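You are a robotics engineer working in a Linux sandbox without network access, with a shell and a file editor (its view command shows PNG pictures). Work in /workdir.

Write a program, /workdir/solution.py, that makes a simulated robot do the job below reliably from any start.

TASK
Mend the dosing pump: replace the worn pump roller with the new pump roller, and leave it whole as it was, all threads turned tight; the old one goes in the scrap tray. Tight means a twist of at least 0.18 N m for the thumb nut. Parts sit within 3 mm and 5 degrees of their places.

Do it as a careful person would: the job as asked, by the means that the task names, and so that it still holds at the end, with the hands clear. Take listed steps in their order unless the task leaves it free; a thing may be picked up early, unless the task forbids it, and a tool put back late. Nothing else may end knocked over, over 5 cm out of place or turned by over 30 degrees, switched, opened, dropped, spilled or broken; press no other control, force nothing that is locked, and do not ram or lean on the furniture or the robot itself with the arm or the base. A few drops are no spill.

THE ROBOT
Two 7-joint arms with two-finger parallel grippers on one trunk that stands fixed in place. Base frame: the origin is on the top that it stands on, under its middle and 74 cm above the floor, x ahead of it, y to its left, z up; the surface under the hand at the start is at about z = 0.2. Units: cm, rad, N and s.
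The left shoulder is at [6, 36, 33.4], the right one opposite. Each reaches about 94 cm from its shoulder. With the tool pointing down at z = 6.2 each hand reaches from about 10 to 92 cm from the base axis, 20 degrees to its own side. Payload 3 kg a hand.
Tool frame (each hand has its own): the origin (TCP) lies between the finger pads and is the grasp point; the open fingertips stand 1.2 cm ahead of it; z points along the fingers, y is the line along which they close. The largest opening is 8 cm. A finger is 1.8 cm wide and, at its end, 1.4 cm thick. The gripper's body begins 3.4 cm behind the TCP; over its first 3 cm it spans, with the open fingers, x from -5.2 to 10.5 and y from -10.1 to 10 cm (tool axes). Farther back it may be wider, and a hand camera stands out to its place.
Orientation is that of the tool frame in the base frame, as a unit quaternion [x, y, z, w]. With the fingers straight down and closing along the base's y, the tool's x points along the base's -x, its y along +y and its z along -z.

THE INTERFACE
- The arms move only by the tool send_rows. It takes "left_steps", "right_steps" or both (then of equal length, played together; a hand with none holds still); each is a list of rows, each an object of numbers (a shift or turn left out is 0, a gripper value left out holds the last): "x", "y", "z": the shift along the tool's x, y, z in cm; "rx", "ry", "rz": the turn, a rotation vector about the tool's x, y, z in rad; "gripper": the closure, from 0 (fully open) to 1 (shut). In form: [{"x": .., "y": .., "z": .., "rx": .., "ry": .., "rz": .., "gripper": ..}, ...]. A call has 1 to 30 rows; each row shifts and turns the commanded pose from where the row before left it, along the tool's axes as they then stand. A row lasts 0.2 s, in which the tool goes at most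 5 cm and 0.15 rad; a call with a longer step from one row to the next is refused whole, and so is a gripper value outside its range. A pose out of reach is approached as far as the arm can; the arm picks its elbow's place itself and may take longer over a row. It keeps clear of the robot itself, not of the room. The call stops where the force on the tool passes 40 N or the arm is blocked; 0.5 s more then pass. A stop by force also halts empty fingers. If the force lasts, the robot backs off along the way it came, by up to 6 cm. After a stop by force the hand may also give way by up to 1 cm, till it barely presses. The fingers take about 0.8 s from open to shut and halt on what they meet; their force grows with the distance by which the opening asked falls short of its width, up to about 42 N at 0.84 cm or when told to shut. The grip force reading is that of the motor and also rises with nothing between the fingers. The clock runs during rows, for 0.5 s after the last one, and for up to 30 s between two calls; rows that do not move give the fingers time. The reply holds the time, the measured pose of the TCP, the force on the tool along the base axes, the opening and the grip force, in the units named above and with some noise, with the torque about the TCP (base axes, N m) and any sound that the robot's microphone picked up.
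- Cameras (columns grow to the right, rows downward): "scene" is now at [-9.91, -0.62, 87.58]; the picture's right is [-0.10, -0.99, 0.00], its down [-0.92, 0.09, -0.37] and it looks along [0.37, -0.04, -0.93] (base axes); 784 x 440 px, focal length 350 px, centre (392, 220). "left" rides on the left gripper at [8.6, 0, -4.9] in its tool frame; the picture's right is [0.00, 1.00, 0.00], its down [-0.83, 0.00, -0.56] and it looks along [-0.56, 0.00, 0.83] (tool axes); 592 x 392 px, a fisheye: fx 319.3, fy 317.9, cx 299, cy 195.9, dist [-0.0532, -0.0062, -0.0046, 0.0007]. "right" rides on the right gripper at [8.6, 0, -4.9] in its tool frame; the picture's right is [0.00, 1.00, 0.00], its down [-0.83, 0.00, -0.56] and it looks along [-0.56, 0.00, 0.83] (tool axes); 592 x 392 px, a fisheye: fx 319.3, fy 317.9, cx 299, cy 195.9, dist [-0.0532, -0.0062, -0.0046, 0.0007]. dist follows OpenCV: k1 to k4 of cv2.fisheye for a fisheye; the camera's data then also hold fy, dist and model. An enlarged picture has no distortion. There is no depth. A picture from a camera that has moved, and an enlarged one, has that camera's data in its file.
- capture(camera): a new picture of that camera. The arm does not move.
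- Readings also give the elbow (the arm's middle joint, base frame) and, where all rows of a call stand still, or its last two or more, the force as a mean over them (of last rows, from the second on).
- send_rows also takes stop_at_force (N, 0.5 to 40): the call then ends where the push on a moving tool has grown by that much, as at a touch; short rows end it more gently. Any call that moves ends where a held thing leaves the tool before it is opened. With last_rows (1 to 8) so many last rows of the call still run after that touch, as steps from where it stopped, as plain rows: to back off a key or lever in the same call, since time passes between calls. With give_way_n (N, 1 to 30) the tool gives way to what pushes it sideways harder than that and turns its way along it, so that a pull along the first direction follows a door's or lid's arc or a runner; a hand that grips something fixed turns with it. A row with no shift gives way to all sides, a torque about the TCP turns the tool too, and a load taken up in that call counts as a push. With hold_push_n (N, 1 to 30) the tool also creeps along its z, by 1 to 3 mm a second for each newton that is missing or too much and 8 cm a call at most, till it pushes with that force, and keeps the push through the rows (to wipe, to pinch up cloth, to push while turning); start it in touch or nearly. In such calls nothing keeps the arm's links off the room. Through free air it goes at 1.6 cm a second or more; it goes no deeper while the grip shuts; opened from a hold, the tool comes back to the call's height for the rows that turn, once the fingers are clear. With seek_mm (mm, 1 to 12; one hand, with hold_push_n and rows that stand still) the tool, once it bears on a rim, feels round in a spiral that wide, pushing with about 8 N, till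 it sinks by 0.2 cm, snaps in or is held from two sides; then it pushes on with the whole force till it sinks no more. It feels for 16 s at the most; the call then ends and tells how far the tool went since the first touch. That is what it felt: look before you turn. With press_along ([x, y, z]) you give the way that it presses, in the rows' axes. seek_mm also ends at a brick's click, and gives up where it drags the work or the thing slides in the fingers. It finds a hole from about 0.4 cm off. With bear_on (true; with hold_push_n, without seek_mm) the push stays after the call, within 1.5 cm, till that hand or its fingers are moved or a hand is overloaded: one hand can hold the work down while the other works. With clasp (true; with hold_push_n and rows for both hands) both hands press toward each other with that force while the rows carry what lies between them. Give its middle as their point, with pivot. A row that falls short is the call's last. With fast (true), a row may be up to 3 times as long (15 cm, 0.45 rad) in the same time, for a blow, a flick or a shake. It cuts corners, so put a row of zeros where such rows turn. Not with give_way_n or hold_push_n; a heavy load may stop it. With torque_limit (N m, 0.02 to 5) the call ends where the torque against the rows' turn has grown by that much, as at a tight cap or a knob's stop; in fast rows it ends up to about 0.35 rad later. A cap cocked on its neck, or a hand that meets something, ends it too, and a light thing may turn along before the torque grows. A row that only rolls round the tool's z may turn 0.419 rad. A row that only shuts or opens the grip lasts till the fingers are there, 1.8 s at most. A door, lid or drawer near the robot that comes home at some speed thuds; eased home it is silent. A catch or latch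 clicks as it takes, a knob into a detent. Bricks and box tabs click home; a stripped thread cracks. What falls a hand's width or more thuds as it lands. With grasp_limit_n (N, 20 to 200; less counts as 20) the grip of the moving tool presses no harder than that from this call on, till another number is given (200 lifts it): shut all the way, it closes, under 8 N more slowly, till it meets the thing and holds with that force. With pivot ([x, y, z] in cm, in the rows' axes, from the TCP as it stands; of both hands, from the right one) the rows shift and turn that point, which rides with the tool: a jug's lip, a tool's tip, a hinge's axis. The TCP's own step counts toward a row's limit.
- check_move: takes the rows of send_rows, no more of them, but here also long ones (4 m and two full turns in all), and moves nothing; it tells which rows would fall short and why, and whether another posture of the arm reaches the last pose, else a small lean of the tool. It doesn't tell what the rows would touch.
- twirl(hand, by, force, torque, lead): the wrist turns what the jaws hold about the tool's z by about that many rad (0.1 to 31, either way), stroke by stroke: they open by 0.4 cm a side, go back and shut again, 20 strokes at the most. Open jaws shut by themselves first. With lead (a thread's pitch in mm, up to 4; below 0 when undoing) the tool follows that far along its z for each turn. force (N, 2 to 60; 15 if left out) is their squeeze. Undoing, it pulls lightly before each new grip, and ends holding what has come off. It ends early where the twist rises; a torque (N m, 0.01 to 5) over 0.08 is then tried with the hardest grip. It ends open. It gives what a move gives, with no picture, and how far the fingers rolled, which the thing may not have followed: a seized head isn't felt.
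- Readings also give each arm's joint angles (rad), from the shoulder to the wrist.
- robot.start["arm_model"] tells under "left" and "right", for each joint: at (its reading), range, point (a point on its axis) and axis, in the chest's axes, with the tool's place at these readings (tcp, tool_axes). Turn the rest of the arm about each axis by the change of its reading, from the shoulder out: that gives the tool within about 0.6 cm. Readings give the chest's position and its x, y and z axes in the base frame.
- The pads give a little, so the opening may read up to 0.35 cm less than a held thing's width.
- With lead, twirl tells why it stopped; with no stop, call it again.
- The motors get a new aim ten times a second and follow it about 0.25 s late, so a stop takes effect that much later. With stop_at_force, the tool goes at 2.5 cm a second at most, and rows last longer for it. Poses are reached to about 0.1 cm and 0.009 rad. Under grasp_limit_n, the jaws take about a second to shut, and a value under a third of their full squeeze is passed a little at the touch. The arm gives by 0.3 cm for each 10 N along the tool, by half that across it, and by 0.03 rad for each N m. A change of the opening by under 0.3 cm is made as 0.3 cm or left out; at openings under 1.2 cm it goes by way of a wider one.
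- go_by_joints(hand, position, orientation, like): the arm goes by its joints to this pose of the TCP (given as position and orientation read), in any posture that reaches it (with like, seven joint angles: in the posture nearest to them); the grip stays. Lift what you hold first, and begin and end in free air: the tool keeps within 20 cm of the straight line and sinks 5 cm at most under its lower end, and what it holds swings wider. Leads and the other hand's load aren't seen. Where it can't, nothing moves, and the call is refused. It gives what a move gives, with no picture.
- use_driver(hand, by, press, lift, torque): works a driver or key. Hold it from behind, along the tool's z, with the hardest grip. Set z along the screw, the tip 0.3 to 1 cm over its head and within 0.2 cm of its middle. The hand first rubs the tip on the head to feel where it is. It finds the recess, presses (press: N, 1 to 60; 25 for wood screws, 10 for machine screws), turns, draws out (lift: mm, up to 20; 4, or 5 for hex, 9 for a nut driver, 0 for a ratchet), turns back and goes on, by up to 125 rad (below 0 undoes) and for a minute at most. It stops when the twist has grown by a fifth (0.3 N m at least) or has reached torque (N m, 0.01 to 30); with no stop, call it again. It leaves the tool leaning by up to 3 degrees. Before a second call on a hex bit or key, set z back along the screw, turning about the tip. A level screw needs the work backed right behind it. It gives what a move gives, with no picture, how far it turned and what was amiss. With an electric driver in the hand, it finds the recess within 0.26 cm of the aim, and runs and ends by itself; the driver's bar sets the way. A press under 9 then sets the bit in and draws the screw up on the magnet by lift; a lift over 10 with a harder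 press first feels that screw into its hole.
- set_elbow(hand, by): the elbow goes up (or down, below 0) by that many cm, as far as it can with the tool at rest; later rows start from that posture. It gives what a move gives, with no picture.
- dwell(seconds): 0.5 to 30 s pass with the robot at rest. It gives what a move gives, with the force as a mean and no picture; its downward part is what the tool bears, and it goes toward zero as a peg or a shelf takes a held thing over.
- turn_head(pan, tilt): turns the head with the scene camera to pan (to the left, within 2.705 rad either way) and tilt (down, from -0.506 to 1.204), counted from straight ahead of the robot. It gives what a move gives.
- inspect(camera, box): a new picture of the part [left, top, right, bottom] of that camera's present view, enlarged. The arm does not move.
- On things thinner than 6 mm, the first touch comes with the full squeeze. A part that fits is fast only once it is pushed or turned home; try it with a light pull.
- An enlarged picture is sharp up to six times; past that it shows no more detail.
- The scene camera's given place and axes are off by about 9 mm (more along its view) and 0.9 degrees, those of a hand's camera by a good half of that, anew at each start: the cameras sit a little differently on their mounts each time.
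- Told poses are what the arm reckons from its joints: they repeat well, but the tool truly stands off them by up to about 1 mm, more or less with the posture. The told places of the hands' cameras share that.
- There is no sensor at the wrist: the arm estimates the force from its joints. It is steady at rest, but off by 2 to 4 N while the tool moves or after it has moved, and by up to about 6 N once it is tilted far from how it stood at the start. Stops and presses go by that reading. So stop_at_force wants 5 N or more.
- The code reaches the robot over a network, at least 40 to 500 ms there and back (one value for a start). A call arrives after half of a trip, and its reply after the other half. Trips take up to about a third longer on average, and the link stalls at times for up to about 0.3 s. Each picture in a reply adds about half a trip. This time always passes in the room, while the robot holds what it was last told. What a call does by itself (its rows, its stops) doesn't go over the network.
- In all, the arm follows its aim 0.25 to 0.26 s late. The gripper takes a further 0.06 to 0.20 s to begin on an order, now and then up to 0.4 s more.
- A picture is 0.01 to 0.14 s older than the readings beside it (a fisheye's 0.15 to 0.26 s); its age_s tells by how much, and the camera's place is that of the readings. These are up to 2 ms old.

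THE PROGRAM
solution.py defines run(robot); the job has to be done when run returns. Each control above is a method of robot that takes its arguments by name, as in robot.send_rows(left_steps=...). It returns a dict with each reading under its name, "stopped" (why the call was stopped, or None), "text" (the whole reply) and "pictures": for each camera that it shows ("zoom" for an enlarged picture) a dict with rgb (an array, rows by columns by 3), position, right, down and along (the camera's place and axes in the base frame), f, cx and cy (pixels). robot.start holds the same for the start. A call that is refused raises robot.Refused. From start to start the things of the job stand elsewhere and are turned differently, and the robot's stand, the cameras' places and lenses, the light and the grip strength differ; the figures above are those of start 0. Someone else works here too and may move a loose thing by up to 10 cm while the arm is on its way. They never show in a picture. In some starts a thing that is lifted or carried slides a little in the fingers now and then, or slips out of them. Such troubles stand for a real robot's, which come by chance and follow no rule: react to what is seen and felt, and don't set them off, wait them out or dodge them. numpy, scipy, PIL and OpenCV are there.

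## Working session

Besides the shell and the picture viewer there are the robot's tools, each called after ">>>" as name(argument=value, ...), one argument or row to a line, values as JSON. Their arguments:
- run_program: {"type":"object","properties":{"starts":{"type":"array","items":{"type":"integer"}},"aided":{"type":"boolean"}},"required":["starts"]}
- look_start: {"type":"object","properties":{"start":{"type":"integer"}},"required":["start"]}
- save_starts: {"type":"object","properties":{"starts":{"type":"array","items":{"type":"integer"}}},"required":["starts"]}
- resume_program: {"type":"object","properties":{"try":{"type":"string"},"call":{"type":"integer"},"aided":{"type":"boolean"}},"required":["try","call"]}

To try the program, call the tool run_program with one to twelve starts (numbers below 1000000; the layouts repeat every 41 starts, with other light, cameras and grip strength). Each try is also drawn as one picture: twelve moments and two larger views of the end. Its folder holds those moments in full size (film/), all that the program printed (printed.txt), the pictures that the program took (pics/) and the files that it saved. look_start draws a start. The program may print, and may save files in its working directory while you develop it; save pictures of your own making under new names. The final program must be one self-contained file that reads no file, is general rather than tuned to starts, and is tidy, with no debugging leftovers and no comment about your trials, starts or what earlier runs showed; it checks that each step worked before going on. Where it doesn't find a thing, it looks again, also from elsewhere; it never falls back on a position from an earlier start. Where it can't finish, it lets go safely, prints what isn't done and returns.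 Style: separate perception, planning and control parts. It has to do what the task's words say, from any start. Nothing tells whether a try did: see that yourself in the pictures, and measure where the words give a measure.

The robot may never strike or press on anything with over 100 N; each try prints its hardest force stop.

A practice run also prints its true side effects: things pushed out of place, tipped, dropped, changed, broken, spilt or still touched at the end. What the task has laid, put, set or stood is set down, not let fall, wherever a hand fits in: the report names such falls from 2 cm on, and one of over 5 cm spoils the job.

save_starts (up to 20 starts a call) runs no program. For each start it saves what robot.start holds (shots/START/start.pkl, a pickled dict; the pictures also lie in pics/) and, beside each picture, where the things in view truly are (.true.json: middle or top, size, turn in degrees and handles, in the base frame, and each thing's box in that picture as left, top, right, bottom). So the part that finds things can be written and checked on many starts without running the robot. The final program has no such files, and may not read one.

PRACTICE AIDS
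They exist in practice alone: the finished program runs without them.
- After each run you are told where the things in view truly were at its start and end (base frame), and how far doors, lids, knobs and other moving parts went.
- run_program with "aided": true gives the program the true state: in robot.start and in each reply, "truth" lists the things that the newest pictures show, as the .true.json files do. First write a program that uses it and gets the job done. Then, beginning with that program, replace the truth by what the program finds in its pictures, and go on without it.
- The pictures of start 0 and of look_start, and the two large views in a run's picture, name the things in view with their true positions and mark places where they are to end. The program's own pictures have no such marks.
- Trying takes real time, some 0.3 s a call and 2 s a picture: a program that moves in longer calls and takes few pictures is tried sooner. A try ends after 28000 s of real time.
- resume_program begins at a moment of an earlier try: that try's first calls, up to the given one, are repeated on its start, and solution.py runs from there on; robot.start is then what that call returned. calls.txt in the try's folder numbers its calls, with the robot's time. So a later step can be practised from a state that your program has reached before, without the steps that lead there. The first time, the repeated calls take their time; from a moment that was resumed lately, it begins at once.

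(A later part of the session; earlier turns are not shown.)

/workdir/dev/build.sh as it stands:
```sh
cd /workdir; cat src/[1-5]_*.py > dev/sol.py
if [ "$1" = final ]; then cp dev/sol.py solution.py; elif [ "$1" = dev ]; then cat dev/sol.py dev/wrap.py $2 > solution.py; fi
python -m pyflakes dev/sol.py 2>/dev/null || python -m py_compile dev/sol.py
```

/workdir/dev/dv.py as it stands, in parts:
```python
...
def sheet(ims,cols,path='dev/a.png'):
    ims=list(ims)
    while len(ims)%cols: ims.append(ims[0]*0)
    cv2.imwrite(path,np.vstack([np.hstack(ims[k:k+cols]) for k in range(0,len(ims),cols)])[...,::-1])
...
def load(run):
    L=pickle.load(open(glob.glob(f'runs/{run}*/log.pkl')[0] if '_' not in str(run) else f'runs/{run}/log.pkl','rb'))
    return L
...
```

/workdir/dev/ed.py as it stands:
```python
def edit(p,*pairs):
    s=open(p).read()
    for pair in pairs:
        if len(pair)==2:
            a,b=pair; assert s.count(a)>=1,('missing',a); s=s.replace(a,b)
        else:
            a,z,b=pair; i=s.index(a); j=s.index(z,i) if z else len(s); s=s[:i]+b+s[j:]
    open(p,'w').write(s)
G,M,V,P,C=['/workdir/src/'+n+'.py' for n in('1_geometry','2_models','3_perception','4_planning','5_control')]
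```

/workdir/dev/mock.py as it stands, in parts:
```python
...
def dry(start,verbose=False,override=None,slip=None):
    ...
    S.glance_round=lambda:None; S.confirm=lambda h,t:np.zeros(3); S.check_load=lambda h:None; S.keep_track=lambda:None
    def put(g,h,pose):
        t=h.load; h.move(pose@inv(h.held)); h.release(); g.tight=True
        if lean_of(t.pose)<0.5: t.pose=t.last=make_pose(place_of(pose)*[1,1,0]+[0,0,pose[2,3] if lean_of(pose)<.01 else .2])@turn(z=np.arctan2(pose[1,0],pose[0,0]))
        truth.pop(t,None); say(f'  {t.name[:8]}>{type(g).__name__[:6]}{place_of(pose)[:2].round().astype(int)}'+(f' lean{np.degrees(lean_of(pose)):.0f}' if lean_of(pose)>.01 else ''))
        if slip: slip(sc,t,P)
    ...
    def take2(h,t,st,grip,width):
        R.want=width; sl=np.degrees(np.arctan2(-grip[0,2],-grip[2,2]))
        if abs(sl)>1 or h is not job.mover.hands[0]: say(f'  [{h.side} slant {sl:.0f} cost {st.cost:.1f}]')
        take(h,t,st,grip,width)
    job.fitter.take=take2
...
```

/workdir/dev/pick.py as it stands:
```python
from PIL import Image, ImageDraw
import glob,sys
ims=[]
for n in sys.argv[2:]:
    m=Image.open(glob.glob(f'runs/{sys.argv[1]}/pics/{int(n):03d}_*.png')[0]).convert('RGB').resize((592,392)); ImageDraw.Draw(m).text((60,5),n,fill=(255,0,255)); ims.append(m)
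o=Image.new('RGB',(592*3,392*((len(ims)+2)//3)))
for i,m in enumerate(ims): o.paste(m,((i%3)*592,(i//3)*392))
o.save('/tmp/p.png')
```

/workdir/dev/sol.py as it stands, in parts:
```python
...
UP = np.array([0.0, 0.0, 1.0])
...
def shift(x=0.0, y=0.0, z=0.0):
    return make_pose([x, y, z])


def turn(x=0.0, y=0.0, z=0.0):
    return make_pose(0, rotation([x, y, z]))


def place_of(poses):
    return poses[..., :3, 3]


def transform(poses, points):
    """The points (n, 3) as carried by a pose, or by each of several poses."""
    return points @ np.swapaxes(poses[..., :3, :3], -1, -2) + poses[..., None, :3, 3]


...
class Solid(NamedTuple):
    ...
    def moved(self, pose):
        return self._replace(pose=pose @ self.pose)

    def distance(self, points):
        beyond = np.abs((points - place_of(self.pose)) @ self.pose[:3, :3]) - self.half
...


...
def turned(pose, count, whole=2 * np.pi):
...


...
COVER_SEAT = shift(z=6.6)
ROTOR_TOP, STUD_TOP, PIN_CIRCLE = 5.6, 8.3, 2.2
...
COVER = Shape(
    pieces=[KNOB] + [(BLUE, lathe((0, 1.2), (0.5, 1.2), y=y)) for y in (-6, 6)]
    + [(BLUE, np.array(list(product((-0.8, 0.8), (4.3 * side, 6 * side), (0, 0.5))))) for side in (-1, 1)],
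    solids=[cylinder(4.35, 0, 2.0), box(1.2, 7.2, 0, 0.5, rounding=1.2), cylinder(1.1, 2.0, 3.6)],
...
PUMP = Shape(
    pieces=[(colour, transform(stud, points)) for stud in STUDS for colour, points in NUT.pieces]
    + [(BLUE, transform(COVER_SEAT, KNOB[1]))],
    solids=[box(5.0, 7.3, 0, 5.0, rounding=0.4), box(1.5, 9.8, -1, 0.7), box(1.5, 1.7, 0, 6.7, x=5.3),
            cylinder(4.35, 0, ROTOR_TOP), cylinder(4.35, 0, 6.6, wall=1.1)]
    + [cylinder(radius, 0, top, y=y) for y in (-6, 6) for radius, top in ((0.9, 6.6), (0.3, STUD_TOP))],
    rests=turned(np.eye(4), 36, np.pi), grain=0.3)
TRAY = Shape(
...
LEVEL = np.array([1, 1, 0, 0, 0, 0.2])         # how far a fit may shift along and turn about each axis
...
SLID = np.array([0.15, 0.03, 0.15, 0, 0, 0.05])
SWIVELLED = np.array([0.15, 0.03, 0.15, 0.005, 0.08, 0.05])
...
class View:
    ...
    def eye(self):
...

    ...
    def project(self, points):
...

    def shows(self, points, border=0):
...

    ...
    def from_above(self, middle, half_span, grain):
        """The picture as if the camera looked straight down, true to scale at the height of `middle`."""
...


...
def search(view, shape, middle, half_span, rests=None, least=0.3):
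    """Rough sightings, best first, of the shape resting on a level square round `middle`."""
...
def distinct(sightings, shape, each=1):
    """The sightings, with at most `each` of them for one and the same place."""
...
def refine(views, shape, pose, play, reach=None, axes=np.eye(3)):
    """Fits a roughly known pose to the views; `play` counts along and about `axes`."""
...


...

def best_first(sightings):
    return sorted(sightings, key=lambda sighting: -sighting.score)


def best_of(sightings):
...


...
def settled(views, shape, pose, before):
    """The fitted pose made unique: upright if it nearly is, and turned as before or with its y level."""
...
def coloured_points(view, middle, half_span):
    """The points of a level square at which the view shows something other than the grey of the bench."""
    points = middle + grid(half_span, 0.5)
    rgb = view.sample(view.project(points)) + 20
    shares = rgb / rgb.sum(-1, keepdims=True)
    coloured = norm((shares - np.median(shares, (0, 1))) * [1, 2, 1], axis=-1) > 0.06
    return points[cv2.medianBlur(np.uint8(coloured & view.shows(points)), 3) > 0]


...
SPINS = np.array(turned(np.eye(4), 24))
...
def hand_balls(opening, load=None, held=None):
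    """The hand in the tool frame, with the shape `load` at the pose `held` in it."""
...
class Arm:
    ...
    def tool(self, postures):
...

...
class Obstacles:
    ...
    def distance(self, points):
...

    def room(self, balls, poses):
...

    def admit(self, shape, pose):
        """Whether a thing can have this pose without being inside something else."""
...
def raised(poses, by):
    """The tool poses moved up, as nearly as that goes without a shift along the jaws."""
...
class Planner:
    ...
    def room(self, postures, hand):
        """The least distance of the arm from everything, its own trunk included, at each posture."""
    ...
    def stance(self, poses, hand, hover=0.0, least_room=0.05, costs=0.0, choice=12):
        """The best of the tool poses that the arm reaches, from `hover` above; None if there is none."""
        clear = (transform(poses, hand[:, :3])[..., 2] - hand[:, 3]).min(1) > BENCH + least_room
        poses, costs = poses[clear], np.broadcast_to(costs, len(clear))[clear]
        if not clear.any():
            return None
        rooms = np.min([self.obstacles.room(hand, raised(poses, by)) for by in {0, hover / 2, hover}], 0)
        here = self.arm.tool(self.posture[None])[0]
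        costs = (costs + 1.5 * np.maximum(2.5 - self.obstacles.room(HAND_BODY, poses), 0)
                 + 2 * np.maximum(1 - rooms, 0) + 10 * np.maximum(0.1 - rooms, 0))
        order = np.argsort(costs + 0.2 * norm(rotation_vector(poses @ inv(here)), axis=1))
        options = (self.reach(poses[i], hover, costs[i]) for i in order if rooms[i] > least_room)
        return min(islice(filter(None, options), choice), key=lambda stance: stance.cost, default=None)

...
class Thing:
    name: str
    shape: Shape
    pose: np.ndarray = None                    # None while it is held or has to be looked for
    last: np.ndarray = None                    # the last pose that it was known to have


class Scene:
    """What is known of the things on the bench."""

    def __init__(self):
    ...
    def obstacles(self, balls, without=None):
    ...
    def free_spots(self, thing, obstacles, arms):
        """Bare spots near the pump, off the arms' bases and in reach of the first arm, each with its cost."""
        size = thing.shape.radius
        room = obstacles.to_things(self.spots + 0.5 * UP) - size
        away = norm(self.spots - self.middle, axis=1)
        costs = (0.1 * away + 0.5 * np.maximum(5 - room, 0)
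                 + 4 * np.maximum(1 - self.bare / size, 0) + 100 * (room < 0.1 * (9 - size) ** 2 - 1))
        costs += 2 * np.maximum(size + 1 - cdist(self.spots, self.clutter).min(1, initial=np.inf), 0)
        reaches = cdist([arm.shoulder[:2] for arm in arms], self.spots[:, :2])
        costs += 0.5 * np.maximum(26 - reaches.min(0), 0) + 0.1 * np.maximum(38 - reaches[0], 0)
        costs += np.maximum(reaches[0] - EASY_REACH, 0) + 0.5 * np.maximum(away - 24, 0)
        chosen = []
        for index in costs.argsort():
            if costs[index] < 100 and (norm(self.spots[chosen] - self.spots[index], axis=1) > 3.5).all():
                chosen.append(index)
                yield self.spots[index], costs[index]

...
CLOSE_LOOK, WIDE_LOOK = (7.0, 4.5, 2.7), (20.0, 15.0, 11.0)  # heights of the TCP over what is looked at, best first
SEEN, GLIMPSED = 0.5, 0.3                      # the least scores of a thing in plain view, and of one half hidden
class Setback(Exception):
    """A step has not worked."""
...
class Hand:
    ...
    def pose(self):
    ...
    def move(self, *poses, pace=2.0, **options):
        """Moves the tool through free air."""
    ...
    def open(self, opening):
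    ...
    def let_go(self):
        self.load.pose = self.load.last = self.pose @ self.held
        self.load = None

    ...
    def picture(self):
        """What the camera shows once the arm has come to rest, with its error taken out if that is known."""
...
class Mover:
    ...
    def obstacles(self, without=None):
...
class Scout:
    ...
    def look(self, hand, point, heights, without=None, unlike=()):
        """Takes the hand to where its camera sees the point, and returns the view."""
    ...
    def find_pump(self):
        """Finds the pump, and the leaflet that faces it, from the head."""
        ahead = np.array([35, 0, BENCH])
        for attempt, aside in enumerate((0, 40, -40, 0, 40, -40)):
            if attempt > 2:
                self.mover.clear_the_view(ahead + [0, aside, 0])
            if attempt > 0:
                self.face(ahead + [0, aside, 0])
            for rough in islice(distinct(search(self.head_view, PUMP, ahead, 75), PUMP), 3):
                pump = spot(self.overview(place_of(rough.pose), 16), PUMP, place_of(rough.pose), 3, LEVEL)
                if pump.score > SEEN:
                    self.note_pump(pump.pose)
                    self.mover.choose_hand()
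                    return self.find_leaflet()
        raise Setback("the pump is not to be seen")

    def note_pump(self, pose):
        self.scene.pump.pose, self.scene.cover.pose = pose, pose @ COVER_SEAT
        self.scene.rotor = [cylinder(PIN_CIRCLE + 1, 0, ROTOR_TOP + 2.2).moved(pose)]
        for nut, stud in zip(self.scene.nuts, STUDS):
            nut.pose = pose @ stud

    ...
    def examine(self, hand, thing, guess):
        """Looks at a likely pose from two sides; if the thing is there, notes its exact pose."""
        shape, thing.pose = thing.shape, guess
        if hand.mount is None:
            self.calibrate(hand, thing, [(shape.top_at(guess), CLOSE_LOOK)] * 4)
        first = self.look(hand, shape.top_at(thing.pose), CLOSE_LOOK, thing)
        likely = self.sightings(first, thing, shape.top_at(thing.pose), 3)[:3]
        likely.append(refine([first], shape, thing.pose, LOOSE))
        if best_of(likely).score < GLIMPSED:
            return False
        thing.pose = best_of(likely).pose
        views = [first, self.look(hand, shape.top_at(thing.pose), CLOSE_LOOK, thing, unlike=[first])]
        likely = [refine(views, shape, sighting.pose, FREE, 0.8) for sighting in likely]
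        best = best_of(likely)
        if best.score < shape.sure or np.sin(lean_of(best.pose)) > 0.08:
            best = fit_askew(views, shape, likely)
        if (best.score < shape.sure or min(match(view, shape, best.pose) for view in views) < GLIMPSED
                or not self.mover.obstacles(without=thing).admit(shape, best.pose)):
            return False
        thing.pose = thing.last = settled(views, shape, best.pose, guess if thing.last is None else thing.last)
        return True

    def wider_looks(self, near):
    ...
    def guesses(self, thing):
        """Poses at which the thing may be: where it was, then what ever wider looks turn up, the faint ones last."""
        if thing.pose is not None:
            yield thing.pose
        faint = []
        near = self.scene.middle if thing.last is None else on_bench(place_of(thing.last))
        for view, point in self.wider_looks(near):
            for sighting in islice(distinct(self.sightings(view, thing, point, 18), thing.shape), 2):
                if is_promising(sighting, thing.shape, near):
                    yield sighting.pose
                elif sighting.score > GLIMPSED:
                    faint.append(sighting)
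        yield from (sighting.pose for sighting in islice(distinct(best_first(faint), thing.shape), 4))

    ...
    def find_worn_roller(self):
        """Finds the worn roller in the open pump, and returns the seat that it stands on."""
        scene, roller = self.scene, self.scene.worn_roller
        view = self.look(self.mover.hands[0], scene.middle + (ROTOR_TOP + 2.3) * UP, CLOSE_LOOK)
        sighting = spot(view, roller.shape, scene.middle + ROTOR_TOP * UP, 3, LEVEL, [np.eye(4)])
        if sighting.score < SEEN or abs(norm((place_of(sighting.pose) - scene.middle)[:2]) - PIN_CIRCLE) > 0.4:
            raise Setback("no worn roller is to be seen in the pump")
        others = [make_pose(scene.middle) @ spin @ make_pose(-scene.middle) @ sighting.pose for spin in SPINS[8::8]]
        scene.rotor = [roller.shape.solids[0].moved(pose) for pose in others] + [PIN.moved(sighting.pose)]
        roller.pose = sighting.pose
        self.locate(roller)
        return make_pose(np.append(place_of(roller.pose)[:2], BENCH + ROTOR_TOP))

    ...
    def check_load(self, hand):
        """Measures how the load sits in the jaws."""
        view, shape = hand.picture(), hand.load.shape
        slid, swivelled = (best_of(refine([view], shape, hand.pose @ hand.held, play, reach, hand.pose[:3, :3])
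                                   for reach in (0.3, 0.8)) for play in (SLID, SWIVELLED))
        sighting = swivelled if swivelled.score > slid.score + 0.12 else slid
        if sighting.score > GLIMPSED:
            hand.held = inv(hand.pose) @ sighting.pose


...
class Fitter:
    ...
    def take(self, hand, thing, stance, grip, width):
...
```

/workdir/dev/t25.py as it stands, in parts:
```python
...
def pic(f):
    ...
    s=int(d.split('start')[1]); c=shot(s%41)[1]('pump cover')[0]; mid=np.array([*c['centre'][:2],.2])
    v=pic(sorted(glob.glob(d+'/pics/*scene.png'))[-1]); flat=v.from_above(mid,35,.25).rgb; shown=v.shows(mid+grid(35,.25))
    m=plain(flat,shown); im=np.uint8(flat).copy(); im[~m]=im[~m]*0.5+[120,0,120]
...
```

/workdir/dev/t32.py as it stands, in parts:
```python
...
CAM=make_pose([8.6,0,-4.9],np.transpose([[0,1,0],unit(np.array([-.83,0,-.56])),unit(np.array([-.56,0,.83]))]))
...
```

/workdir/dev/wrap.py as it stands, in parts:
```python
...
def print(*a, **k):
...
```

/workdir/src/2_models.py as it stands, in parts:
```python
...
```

View /workdir/dev/a.png

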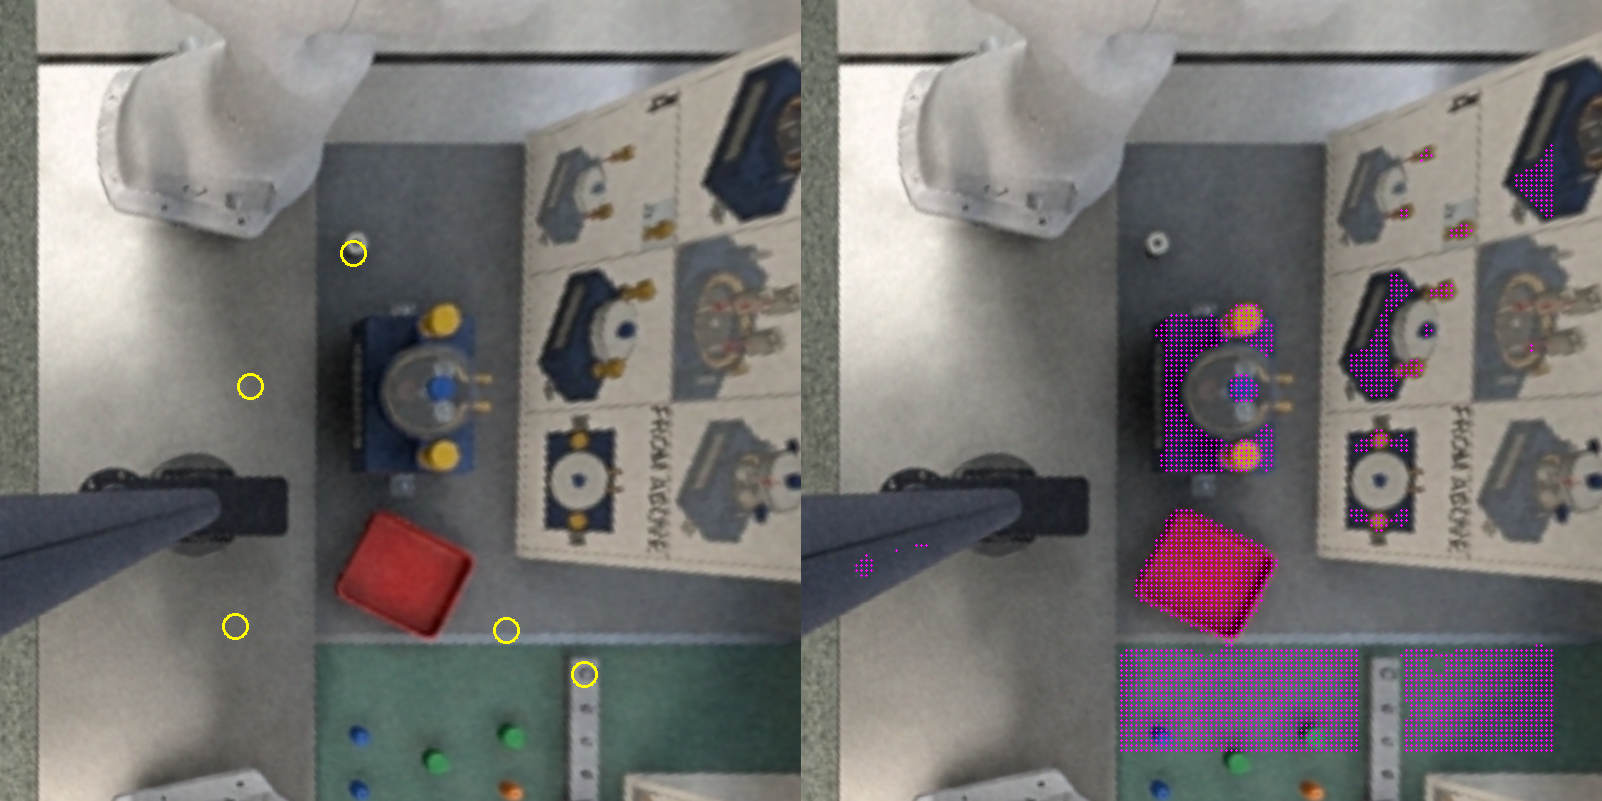

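```bash
cd /workdir && python3 - <<'EOF'
import sys; sys.path.insert(0,'dev')
from ed import *
edit(V,('''def best_first(sightings):''','''def fit_held(view, shape, pose, tool):
    """Fits a thing that may have slid or swivelled in the jaws; the greater the change, the clearer it has to be."""
    fit = partial(refine, [view], shape, axes=tool[:3, :3])
    twists = (0, -0.08, 0.08) if shape is COVER else (0,)
    options = [(fit(pose, play, reach), doubt)
               for play, doubt in ((SLID, 0), (SWIVELLED, 0.12)) for reach in (0.3, 0.8)]
    options += [(fit(shift(z=-drop) @ pose @ turn(z=twist), SLID, 0.3), 0.04)
                for drop, twist in product((0, 0.3, 0.6), twists) if drop or twist]
    return max(options, key=lambda option: option[0].score - option[1])[0]


def best_first(sightings):'''),
('''    """The points of a level square at which the view shows something other than the grey of the bench."""''',
 '''    """The points of a level square at or amid which the view shows something other than the grey of the bench."""'''),
('''    return points[cv2.medianBlur(np.uint8(coloured & view.shows(points)), 3) > 0]''',
 '''    patches = cv2.medianBlur(np.uint8(coloured & view.shows(points)), 3)
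    return points[cv2.morphologyEx(patches, cv2.MORPH_CLOSE, np.ones((13, 13), np.uint8)) > 0]'''))
edit(P,('''        costs += 2 * np.maximum(size + 1 - cdist(self.spots, self.clutter).min(1, initial=np.inf), 0)
''','''        to_clutter = cdist(self.spots, self.clutter).min(1, initial=np.inf)
        costs += 2 * np.maximum(size + 1 - to_clutter, 0) + 20 * (to_clutter < 0.5)
'''),
('''    last: np.ndarray = None                    # the last pose that it was known to have
''','''    last: np.ndarray = None                    # the last pose that it was known to have
    vain_views: tuple = ()                     # the latest views in which it was looked for in vain

    def note(self, pose):
        self.pose, self.last, self.vain_views = pose, pose, ()
'''))
edit(C,('''        self.load.pose = self.load.last = self.pose @ self.held
''','''        self.load.note(self.pose @ self.held)
'''),
('''        self.scene.pump.pose, self.scene.cover.pose = pose, pose @ COVER_SEAT
''','''        self.scene.pump.note(pose)
        self.scene.cover.note(pose @ COVER_SEAT)
'''),
('nut.pose = pose @ stud','nut.note(pose @ stud)'),
('''CLOSE_LOOK, thing)
        likely = self''','''CLOSE_LOOK, thing, unlike=thing.vain_views)
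        likely = self'''),
('''        if best_of(likely).score < GLIMPSED:
''','''        if best_of(likely).score < GLIMPSED:
            thing.vain_views = (first,)
'''),
('''.admit(shape, best.pose)):
            return False
        thing.pose = thing.last = settled(views, shape, best.pose, guess if thing.last is None else thing.last)
''','''.admit(shape, best.pose)):
            thing.vain_views = tuple(views)
            return False
        thing.note(settled(views, shape, best.pose, guess if thing.last is None else thing.last))
'''),
('''        view = self.look(self.mover.hands[0], scene.middle + (ROTOR_TOP + 2.3) * UP, CLOSE_LOOK)
''','''        tops = scene.middle + (ROTOR_TOP + roller.shape.height + 0.1) * UP
        view = self.look(self.mover.hands[0], tops, CLOSE_LOOK, unlike=roller.vain_views)
'''),
('''            raise Setback("no worn roller''','''            roller.vain_views = (view,)
            raise Setback("no worn roller'''),
('roller.pose = sighting.pose\n        self.locate','roller.note(sighting.pose)\n        self.locate'),
('''        view, shape = hand.picture(), hand.load.shape
''','''        if sighting.score > GLIMPSED:
            hand.held''','''        sighting = fit_held(hand.picture(), hand.load.shape, hand.pose @ hand.held, hand.pose)
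'''),
('if pump.score > SEEN:','if pump.score > PUMP.sure:'))
edit(M,("rests=turned(np.eye(4), 36, np.pi), grain=0.3)","rests=turned(np.eye(4), 36, np.pi), grain=0.3, sure=0.6)"))
EOF
sh dev/build.sh; diff dev/sol21.py dev/sol.py; cat > dev/t41.py <<'EOF'
# false pumps in the enlarged head views
from t25 import *
import sol,sol21
from multiprocessing import Pool
R=pickle.load(open('dev/cal.pkl','rb'))
def one(d):
    fs,m,sg=R[d]; out=[]
    for S in(sol21,sol):
        far,near=0,0
        for f in sorted(glob.glob(d+'/pics/*zoom.png'))[1:8:2]:
            z=pic(f); p=z.eye+z.pose[:3,2]*(.2-z.eye[2])/z.pose[2,2]
            for x in islice(S.distinct(S.search(z,S.PUMP,p,18),S.PUMP),3):
                if norm(place_of(x.pose-sg.pose))>8: far=max(far,S.refine([z],S.PUMP,x.pose,LEVEL).score)
        out.append(far)
    return out
if __name__=='__main__':
    with Pool(2) as p: A=np.array(p.map(one,list(R)))
    print(A.max(0),A.mean(0))
EOF
time OMP_NUM_THREADS=1 python3 dev/t41.py
```

```text
123c123
< def hue(*shares):
---
> def hue(*shares, weights=1):
127c127
<         return np.clip(1.25 - norm(found - np.float32(shares), axis=-1) / 0.2, 0, 1)
---
>         return np.clip(1.25 - norm((found - np.float32(shares)) * np.float32(weights), axis=-1) / 0.2, 0, 1)
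139,140c139,145
< YELLOW, BLUE = hue(0.52, 0.42, 0.06), hue(0.10, 0.28, 0.62)
< BROWN, RED = hue(0.52, 0.30, 0.18), hue(0.72, 0.14, 0.14)
---
> def blueness(rgb):
>     return 1.5 * np.log(np.maximum(rgb @ np.float32([-0.6, -0.6, 1]), 0) + 60)
> 
> 
> YELLOW, RED = hue(0.52, 0.42, 0.06), hue(0.72, 0.14, 0.14)
> BROWN = hue(0.51, 0.315, 0.175, weights=(1, 2, 1))  # the share of green tells it from a shining red
> BLUE = blueness                                # stands out against a duller blue, even where it shines
203c208
< NEW_ROLLER, WORN_ROLLER = roller_shape(PALE, 0.68), roller_shape(BROWN, 0.5)
---
> NEW_ROLLER, WORN_ROLLER = roller_shape(PALE, 0.68), roller_shape(BROWN, 0.56)
215c220
<     rests=turned(np.eye(4), 30, np.pi), grain=0.25, width=2.16, waist=3.0, grip=3.45)
---
>     rests=turned(np.eye(4), 30, np.pi), grain=0.25, sure=0.6, width=2.16, waist=3.0, grip=3.45)
222c227
<     rests=turned(np.eye(4), 36, np.pi), grain=0.3)
---
>     rests=turned(np.eye(4), 36, np.pi), grain=0.3, sure=0.6)
462a468,478
> def fit_held(view, shape, pose, tool):
>     """Fits a thing that may have slid or swivelled in the jaws; the greater the change, the clearer it has to be."""
>     fit = partial(refine, [view], shape, axes=tool[:3, :3])
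>     twists = (0, -0.08, 0.08) if shape is COVER else (0,)
>     options = [(fit(pose, play, reach), doubt)
>                for play, doubt in ((SLID, 0), (SWIVELLED, 0.12)) for reach in (0.3, 0.8)]
>     options += [(fit(shift(z=-drop) @ pose @ turn(z=twist), SLID, 0.3), 0.04)
>                 for drop, twist in product((0, 0.3, 0.6), twists) if drop or twist]
>     return max(options, key=lambda option: option[0].score - option[1])[0]
> 
> 
534c550
<     """The points of a level square at which the view shows something other than the grey of the bench."""
---
>     """The points of a level square at or amid which the view shows something other than the grey of the bench."""
539c555,556
<     return points[cv2.medianBlur(np.uint8(coloured & view.shows(points)), 3) > 0]
---
>     patches = cv2.medianBlur(np.uint8(coloured & view.shows(points)), 3)
>     return points[cv2.morphologyEx(patches, cv2.MORPH_CLOSE, np.ones((13, 13), np.uint8)) > 0]
980a998,1001
>     vain_views: tuple = ()                     # the latest views in which it was looked for in vain
> 
>     def note(self, pose):
>         self.pose, self.last, self.vain_views = pose, pose, ()
1015c1036,1037
<         costs += 2 * np.maximum(size + 1 - cdist(self.spots, self.clutter).min(1, initial=np.inf), 0)
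---
>         to_clutter = cdist(self.spots, self.clutter).min(1, initial=np.inf)
>         costs += 2 * np.maximum(size + 1 - to_clutter, 0) + 20 * (to_clutter < 0.5)
1194c1216
<         self.load.pose = self.load.last = self.pose @ self.held
---
>         self.load.note(self.pose @ self.held)
1333c1355
<                 if pump.score > SEEN:
---
>                 if pump.score > PUMP.sure:
1340c1362,1363
<         self.scene.pump.pose, self.scene.cover.pose = pose, pose @ COVER_SEAT
---
>         self.scene.pump.note(pose)
>         self.scene.cover.note(pose @ COVER_SEAT)
1343c1366
<             nut.pose = pose @ stud
---
>             nut.note(pose @ stud)
1421c1444
<         first = self.look(hand, shape.top_at(thing.pose), CLOSE_LOOK, thing)
---
>         first = self.look(hand, shape.top_at(thing.pose), CLOSE_LOOK, thing, unlike=thing.vain_views)
1424a1448
>             thing.vain_views = (first,)
1433a1458
>             thing.vain_views = tuple(views)
1435c1460
<         thing.pose = thing.last = settled(views, shape, best.pose, guess if thing.last is None else thing.last)
---
>         thing.note(settled(views, shape, best.pose, guess if thing.last is None else thing.last))
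1484c1509,1510
<         view = self.look(self.mover.hands[0], scene.middle + (ROTOR_TOP + 2.3) * UP, CLOSE_LOOK)
---
>         tops = scene.middle + (ROTOR_TOP + roller.shape.height + 0.1) * UP
>         view = self.look(self.mover.hands[0], tops, CLOSE_LOOK, unlike=roller.vain_views)
1486a1513
>             roller.vain_views = (view,)
1490c1517
<         roller.pose = sighting.pose
---
>         roller.note(sighting.pose)
1517,1520c1544
<         view, shape = hand.picture(), hand.load.shape
<         slid, swivelled = (best_of(refine([view], shape, hand.pose @ hand.held, play, reach, hand.pose[:3, :3])
<                                    for reach in (0.3, 0.8)) for play in (SLID, SWIVELLED))
<         sighting = swivelled if swivelled.score > slid.score + 0.12 else slid
---
>         sighting = fit_held(hand.picture(), hand.load.shape, hand.pose @ hand.held, hand.pose)
[0.4  0.45] [0.34 0.38]
real	1m15.403s
user	2m24.268s
sys	0m1.947s
```

```bash
cd /workdir && cat > dev/t42.py <<'EOF'
from t25 import *
R=pickle.load(open('dev/cal.pkl','rb')); ims=[]
for d,(fs,m,sg) in R.items():
    mid=place_of(sg.pose); v=pic(sorted(glob.glob(d+'/pics/*scene.png'))[-1])
    flat=v.from_above(mid,35,.4); im=np.uint8(flat.rgb).copy(); mk=np.zeros(im.shape[:2],np.uint8)
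    for p in np.rint(flat.project(coloured_points(v,mid,35))).astype(int): cv2.circle(mk,tuple(p.tolist()),1,1,-1)
    im[mk>0]=im[mk>0]*.5+[110,0,110]; cv2.putText(im,d[14:],(2,12),0,0.45,(255,255,0),1); ims.append(im)
sheet(ims,8)
EOF
python3 dev/t42.py; (OMP_NUM_THREADS=1 python3 dev/mock.py -v 11 18 & OMP_NUM_THREADS=1 python3 dev/mock.py -v 26 17; wait)
```

```text
   twirl [ 1.27  0.4  -0.07  2.18  0.05  0.56 -0.4 ] -2.2
   twirl [ 1.07  0.17  0.04  2.56 -0.02  0.41 -0.45] -2.2
26 right cpu 28 swings 64 small baseline new roller 0.34  first th>Aside[29 27]  second t>Aside[10  9]  cover>Aside[34 -6]  worn rol>IntoTr[17 -8]small baseline new roller 0.34  [right slant -11 cost 7.8]  new roll>OntoSe[24 10]  cover>OntoSe[26 10]  first th>OntoSt[26 16]  second t>OntoSt[26  4]
   twirl [ 1.44  0.37 -0.14  2.23  0.1   0.54 -0.35] -2.3
   twirl [ 1.19  0.13  0.03  2.62 -0.01  0.38 -0.35] -2.3
11 right cpu 38 swings 113 small baseline new roller 0.34  first th>Aside[26 27]  second t>Aside[ 6 12]  cover>Aside[  8 -10]  worn rol>IntoTr[21 -7]small baseline new roller 0.34  [right slant -20 cost 7.8]  new roll>Aside[ 32 -12]  new roll>OntoSe[19 10]  cover>OntoSe[21 10]  first th>OntoSt[21 16]  second t>OntoSt[21  4]
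   twirl [ 1.11  0.4   0.09  2.18 -0.07  0.56 -3.2 ] -0.3
   twirl [ 1.56  0.19 -0.42  2.56  0.19  0.42 -0.6 ] -2.0
17 right cpu 33 swings 60 small baseline new roller 0.34  first th>Aside[32 30]  second t>Aside[10  9]  cover>Aside[12  2]  worn rol>IntoTr[31 -9]small baseline new roller 0.34  [right slant -27 cost 8.3]  new roll>Aside[16 -9]  new roll>OntoSe[24 10]  cover>OntoSe[26 10]  first th>OntoSt[26 16]  second t>OntoSt[26  4]
   twirl [-0.02  1.22  1.35  2.07 -1.35  1.22  0.4 ] -3.0
   twirl [-0.38  1.11  1.41  2.44 -1.37  1.12  0.4 ] -3.0
18 right cpu 29 swings 48   first th>Aside[29 27]  second t>Aside[30 -6]  cover>Aside[ 5 12]  worn rol>IntoTr[16 -2]  new roll>OntoSe[24 10]  cover>OntoSe[26 10]  first th>OntoSt[26 16]  second t>OntoSt[26  4]
```

View /workdir/dev/a.png

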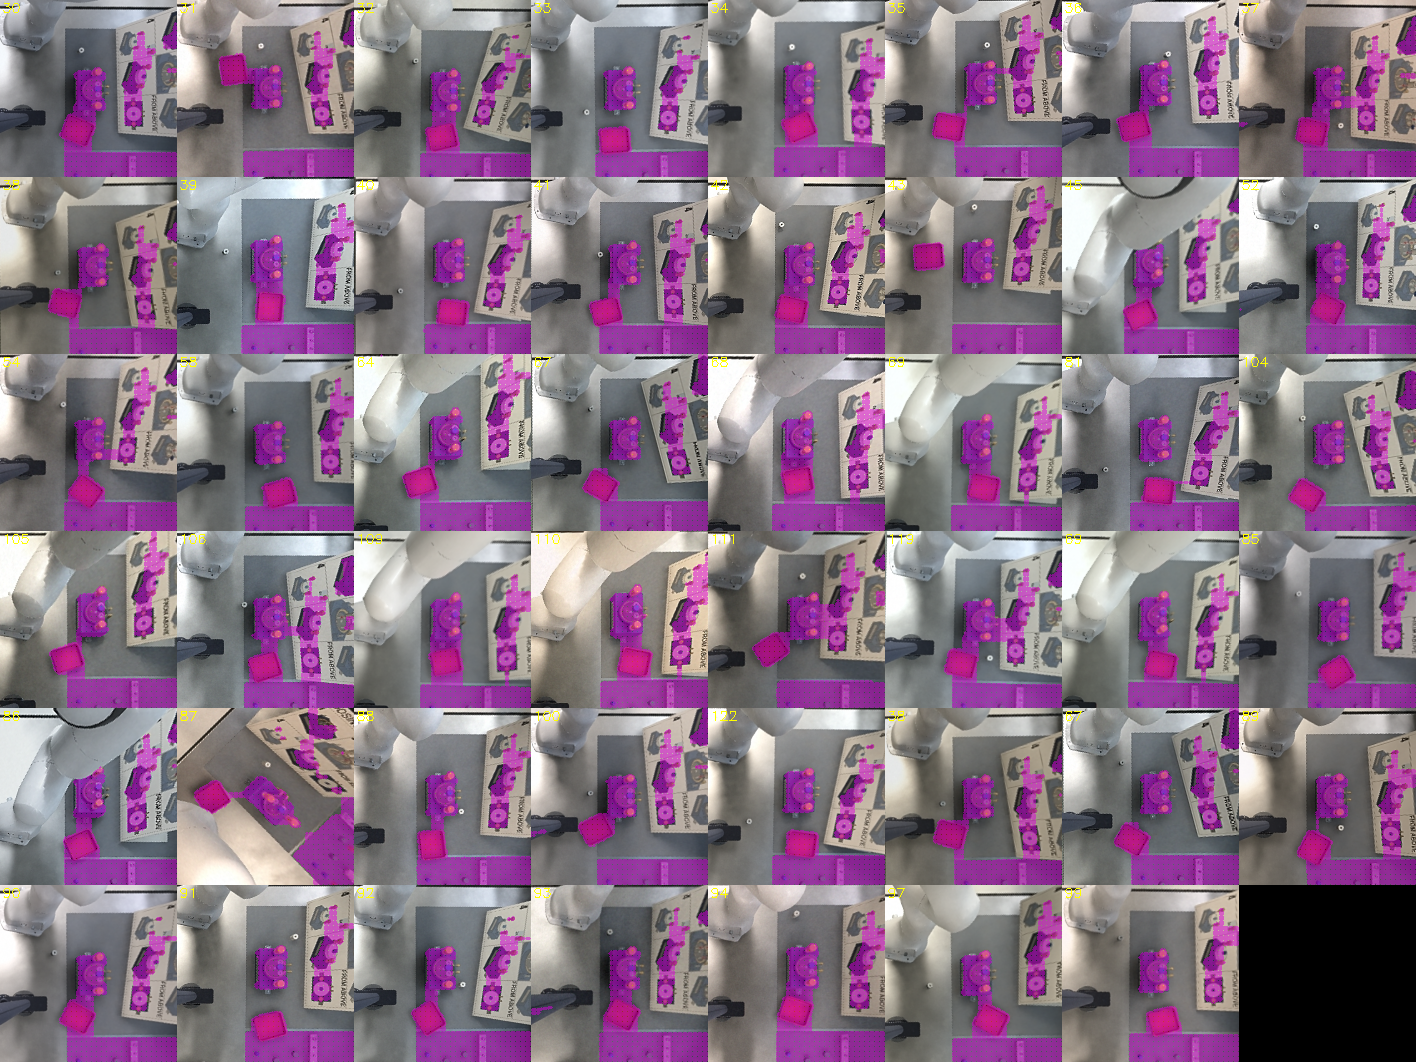

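```bash
cd /workdir && python3 dev/pick.py 023_start67 332 404 414 && cat > dev/t43.py <<'EOF'
from t25 import *
from t32 import R,CAM
d='runs/023_start67'; fs,m,sg=R[d]
w=sg.pose@shift(-2.2,0,ROTOR_TOP); others=[WORN_ROLLER.solids[0].moved(sg.pose@sp@inv(sg.pose)@w) for sp in SPINS[8::8]]
for n,dz in((332,0),(404,-2.7)):
    T=shift(z=dz)@pic(glob.glob(d+'/pics/%03d_*.png'%n)[0]).pose@inv(CAM); print(n,T[:3]); b=hand_balls(3.2)
    print([(o.distance(transform(T,b[:,:3]))-b[:,3]).min() for o in others])
EOF
python3 dev/t43.py; sed -n 396,416p runs/023_start67/calls.txt | tr '\n' ';'
```

```text
332 [[ 0.01 -1.   -0.   23.81]
 [-1.   -0.01  0.   10.55]
 [-0.    0.   -1.    8.19]]
[np.float64(0.1674768417562994), np.float64(0.13720165113236227)]
404 [[ 0.02 -1.   -0.   23.76]
 [-0.97 -0.02  0.25 10.49]
 [-0.25 -0.   -0.97  8.19]]
[np.float64(0.1872230252835022), np.float64(0.02831578057343942)]
396 789.9 s check_move;397 793.1 s send_rows;398 794.2 s dwell;399 794.3 s capture;400 795.6 s send_rows;401 796.7 s dwell;402 796.8 s capture;403 797.7 s send_rows;404 798.5 s send_rows;405 802.6 s send_rows;406 819.8 s send_rows;407 821.6 s send_rows;408 821.7 s inspect;409 822.6 s check_move;410 826.0 s send_rows;411 827.1 s dwell;412 827.2 s capture;413 828.7 s send_rows;414 832.0 s send_rows;415 833.2 s send_rows;416 835.0 s send_rows;
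```

View /tmp/p.png

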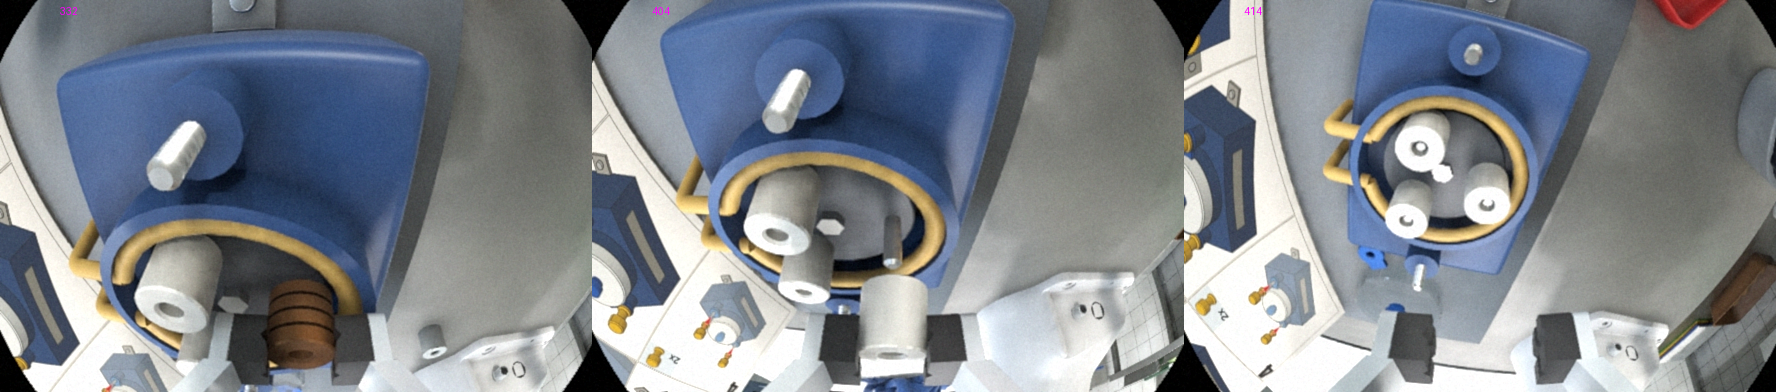

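```bash
cd /workdir && python3 - <<'EOF'
import sys; sys.path.insert(0,'dev')
from ed import *
edit(P,('''        rooms = np.min([self.obstacles.room(hand, raised(poses, by)) for by in {0, hover / 2, hover}], 0)
''','''        rooms = np.sort([self.obstacles.room(hand, raised(poses, by)) for by in {0, hover / 4, hover / 2, hover}], 0)
'''),
('+ 2 * np.maximum(1 - rooms, 0) + 10 * np.maximum(0.1 - rooms, 0))','+ 3 * np.maximum(1 - rooms[:2], 0).mean(0) + 10 * np.maximum(0.1 - rooms[0], 0))'),
('if rooms[i] > least_room','if rooms[0, i] > least_room'))
edit('/workdir/dev/mock.py',("        t=h.load; h.move(pose@inv(h.held));","        t=h.load; h.move(pose@inv(h.held)); side(h.pose,t) if pose[2,3]>4 else 0;"),
("        take(h,t,st,grip,width)","        side(st.pose,t) if t.pose[2,3]>4 else 0; take(h,t,st,grip,width)"),
("    def put(g,h,pose):","""    def side(T,t):
        b=hand_balls(3.2)
        if 'roller' in t.name: say(' gap%.2f'%min((o.distance(transform(T,b[:,:3]))-b[:,3]).min() for o in sc.rotor[:2]))
    def put(g,h,pose):"""))
EOF
sh dev/build.sh; (OMP_NUM_THREADS=1 python3 dev/mock.py $(seq 0 2 40) > /tmp/m0.txt 2>&1 & OMP_NUM_THREADS=1 python3 dev/mock.py $(seq 1 2 39) > /tmp/m1.txt 2>&1; wait); sort -n /tmp/m0.txt /tmp/m1.txt
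```

```text
Still running in the background as job /tmp/bash_jobs.1000/a5bf361d49e3 (pid 10327).
```

```bash
for i in $(seq 1 110); do [ -f /tmp/bash_jobs.1000/a5bf361d49e3/rc ] && break; sleep 5; done; sort -n /tmp/m0.txt /tmp/m1.txt
```

```text
0 right cpu 27 swings 56  gap1.40 gap1.40
1 right cpu 27 swings 13  gap1.40 gap1.40
2 right cpu 27 swings 24  gap1.40 gap1.40
3 right cpu 25 swings 16  gap1.40 gap1.40
4 left cpu 32 swings 128  gap1.40 gap1.40
5 right cpu 27 swings 47  gap1.40 gap0.80
6 right cpu 27 swings 15  gap1.40 gap1.40
7 right cpu 29 swings 62  gap1.40 gap1.40
8 right cpu 29 swings 75  gap1.40 gap1.40
9 right cpu 26 swings 29  gap1.40 gap1.40
10 right cpu 27 swings 58  gap1.40 gap1.40
11 right cpu 41 swings 113 small baseline new roller 0.34 gap1.40small baseline new roller 0.34  [right slant -20 cost 8.4]  new roll>Aside[ 32 -12] gap1.40
12 right cpu 27 swings 21  gap1.40 gap1.40
13 right cpu 30 swings 72  gap1.40  [right slant -11 cost 7.2] gap0.80
14 right cpu 26 swings 16  gap1.40 gap1.41
15 right cpu 24 swings 15  gap1.40 gap1.40
16 right cpu 27 swings 63  gap1.40 gap1.40
17 right cpu 34 swings 59 small baseline new roller 0.34 gap1.40small baseline new roller 0.34  [right slant -27 cost 8.5]  new roll>Aside[16 -9] gap1.40
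18 right cpu 30 swings 48  gap1.40 gap1.41
19 right cpu 29 swings 69  gap1.40 gap1.40
20 right cpu 28 swings 40  gap1.40 gap1.40
21 right cpu 26 swings 52  gap1.40 gap1.40
22 right cpu 26 swings 45  gap1.40 gap1.40
23 left cpu 30 swings 130  gap0.80 gap1.40
24 right cpu 30 swings 80  gap1.40 gap1.40
25 right cpu 25 swings 22  gap1.40 gap1.41
26 right cpu 28 swings 61 small baseline new roller 0.34 gap1.40small baseline new roller 0.34  [right slant -11 cost 8.5] gap0.79
27 left cpu 32 swings 119  gap1.40 gap0.80
28 left cpu 33 swings 140  gap1.40 gap0.80
29 right cpu 27 swings 18  gap1.40 gap1.40
30 right cpu 29 swings 41  gap1.40 gap1.40
31 right cpu 26 swings 35  gap1.40 gap1.40
32 right cpu 29 swings 54  gap1.40  [right slant -11 cost 5.9] gap1.25
33 right cpu 28 swings 24  gap1.40 gap1.41
34 right cpu 26 swings 13  gap1.40 gap1.40
35 right cpu 29 swings 54  gap1.40 gap1.40
36 right cpu 25 swings 31  gap1.40 gap1.40
37 right cpu 25 swings 59  gap1.40 gap1.40
38 right cpu 28 swings 61  gap1.40 gap1.40
39 right cpu 25 swings 25  gap1.40  [right slant -11 cost 10.4] gap0.81
40 right cpu 23 swings 30  gap1.40 gap1.40
```

```bash
cd /workdir && mkdir -p /tmp/old && cp dev/mock.py dev/dv.py /tmp/old/ && cp dev/sol21.py /tmp/old/sol.py && sed -i "s#sys.path.insert(0,'dev')#pass#" /tmp/old/dv.py && (OMP_NUM_THREADS=1 python3 /tmp/old/mock.py -v 32 39 13 > /tmp/m0.txt & OMP_NUM_THREADS=1 python3 dev/mock.py -v 32 39 13 > /tmp/m1.txt; wait); grep -v twirl /tmp/m0.txt /tmp/m1.txt; cat runs/019_start39/printed.txt; awk 'length>120' dev/sol.py
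```

```text
/tmp/m0.txt:32 right cpu 27 swings 44   first th>Aside[32 28]  second t>Aside[14  2]  cover>Aside[12 14] gap0.17  worn rol>IntoTr[26 -7]  [right slant -11 cost 5.8] gap0.65  new roll>OntoSe[24 10]  cover>OntoSe[26 10]  first th>OntoSt[26 16]  second t>OntoSt[26  4]
/tmp/m0.txt:39 right cpu 26 swings 25   first th>Aside[19 13]  second t>Aside[19  4]  cover>Aside[10 10] gap0.80  worn rol>IntoTr[33  3]  [right slant -11 cost 9.5] gap0.21  new roll>OntoSe[29 20]  cover>OntoSe[31 20]  first th>OntoSt[31 26]  second t>OntoSt[31 14]
/tmp/m0.txt:13 right cpu 31 swings 77   first th>Aside[29 27]  second t>Aside[10  9]  cover>Aside[12  2] gap0.80  worn rol>IntoTr[ 26 -10]  [right slant -11 cost 6.8] gap0.20  new roll>OntoSe[24 10]  cover>OntoSe[26 10]  first th>OntoSt[26 16]  second t>OntoSt[26  4]
/tmp/m1.txt:32 right cpu 30 swings 54   first th>Aside[32 28]  second t>Aside[14  2]  cover>Aside[12 14] gap1.40  worn rol>IntoTr[26 -7]  [right slant -11 cost 5.9] gap1.25  new roll>OntoSe[24 10]  cover>OntoSe[26 10]  first th>OntoSt[26 16]  second t>OntoSt[26  4]
/tmp/m1.txt:39 right cpu 27 swings 25   first th>Aside[19 13]  second t>Aside[19  4]  cover>Aside[10 10] gap1.40  worn rol>IntoTr[33  3]  [right slant -11 cost 10.4] gap0.81  new roll>OntoSe[29 20]  cover>OntoSe[31 20]  first th>OntoSt[31 26]  second t>OntoSt[31 14]
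/tmp/m1.txt:13 right cpu 31 swings 72   first th>Aside[29 27]  second t>Aside[10  9]  cover>Aside[12  2] gap1.40  worn rol>IntoTr[ 26 -10]  [right slant -11 cost 7.2] gap0.80  new roll>OntoSe[24 10]  cover>OntoSe[26 10]  first th>OntoSt[26 16]  second t>OntoSt[26  4]
Done: look round.
Done: take off the nuts.
Done: take off the cover.
Done: scrap the worn roller.
Done: fit the new roller.
Done: put the cover back.
Done: screw the nuts tight.
Done: check the scrap tray.
```

```bash
cd /workdir && sh dev/build.sh final && cp solution.py dev/final_022.py && md5sum solution.py
```

```text
e8966bda4a95385e81c5f8ea8a0dbd38  solution.py
```

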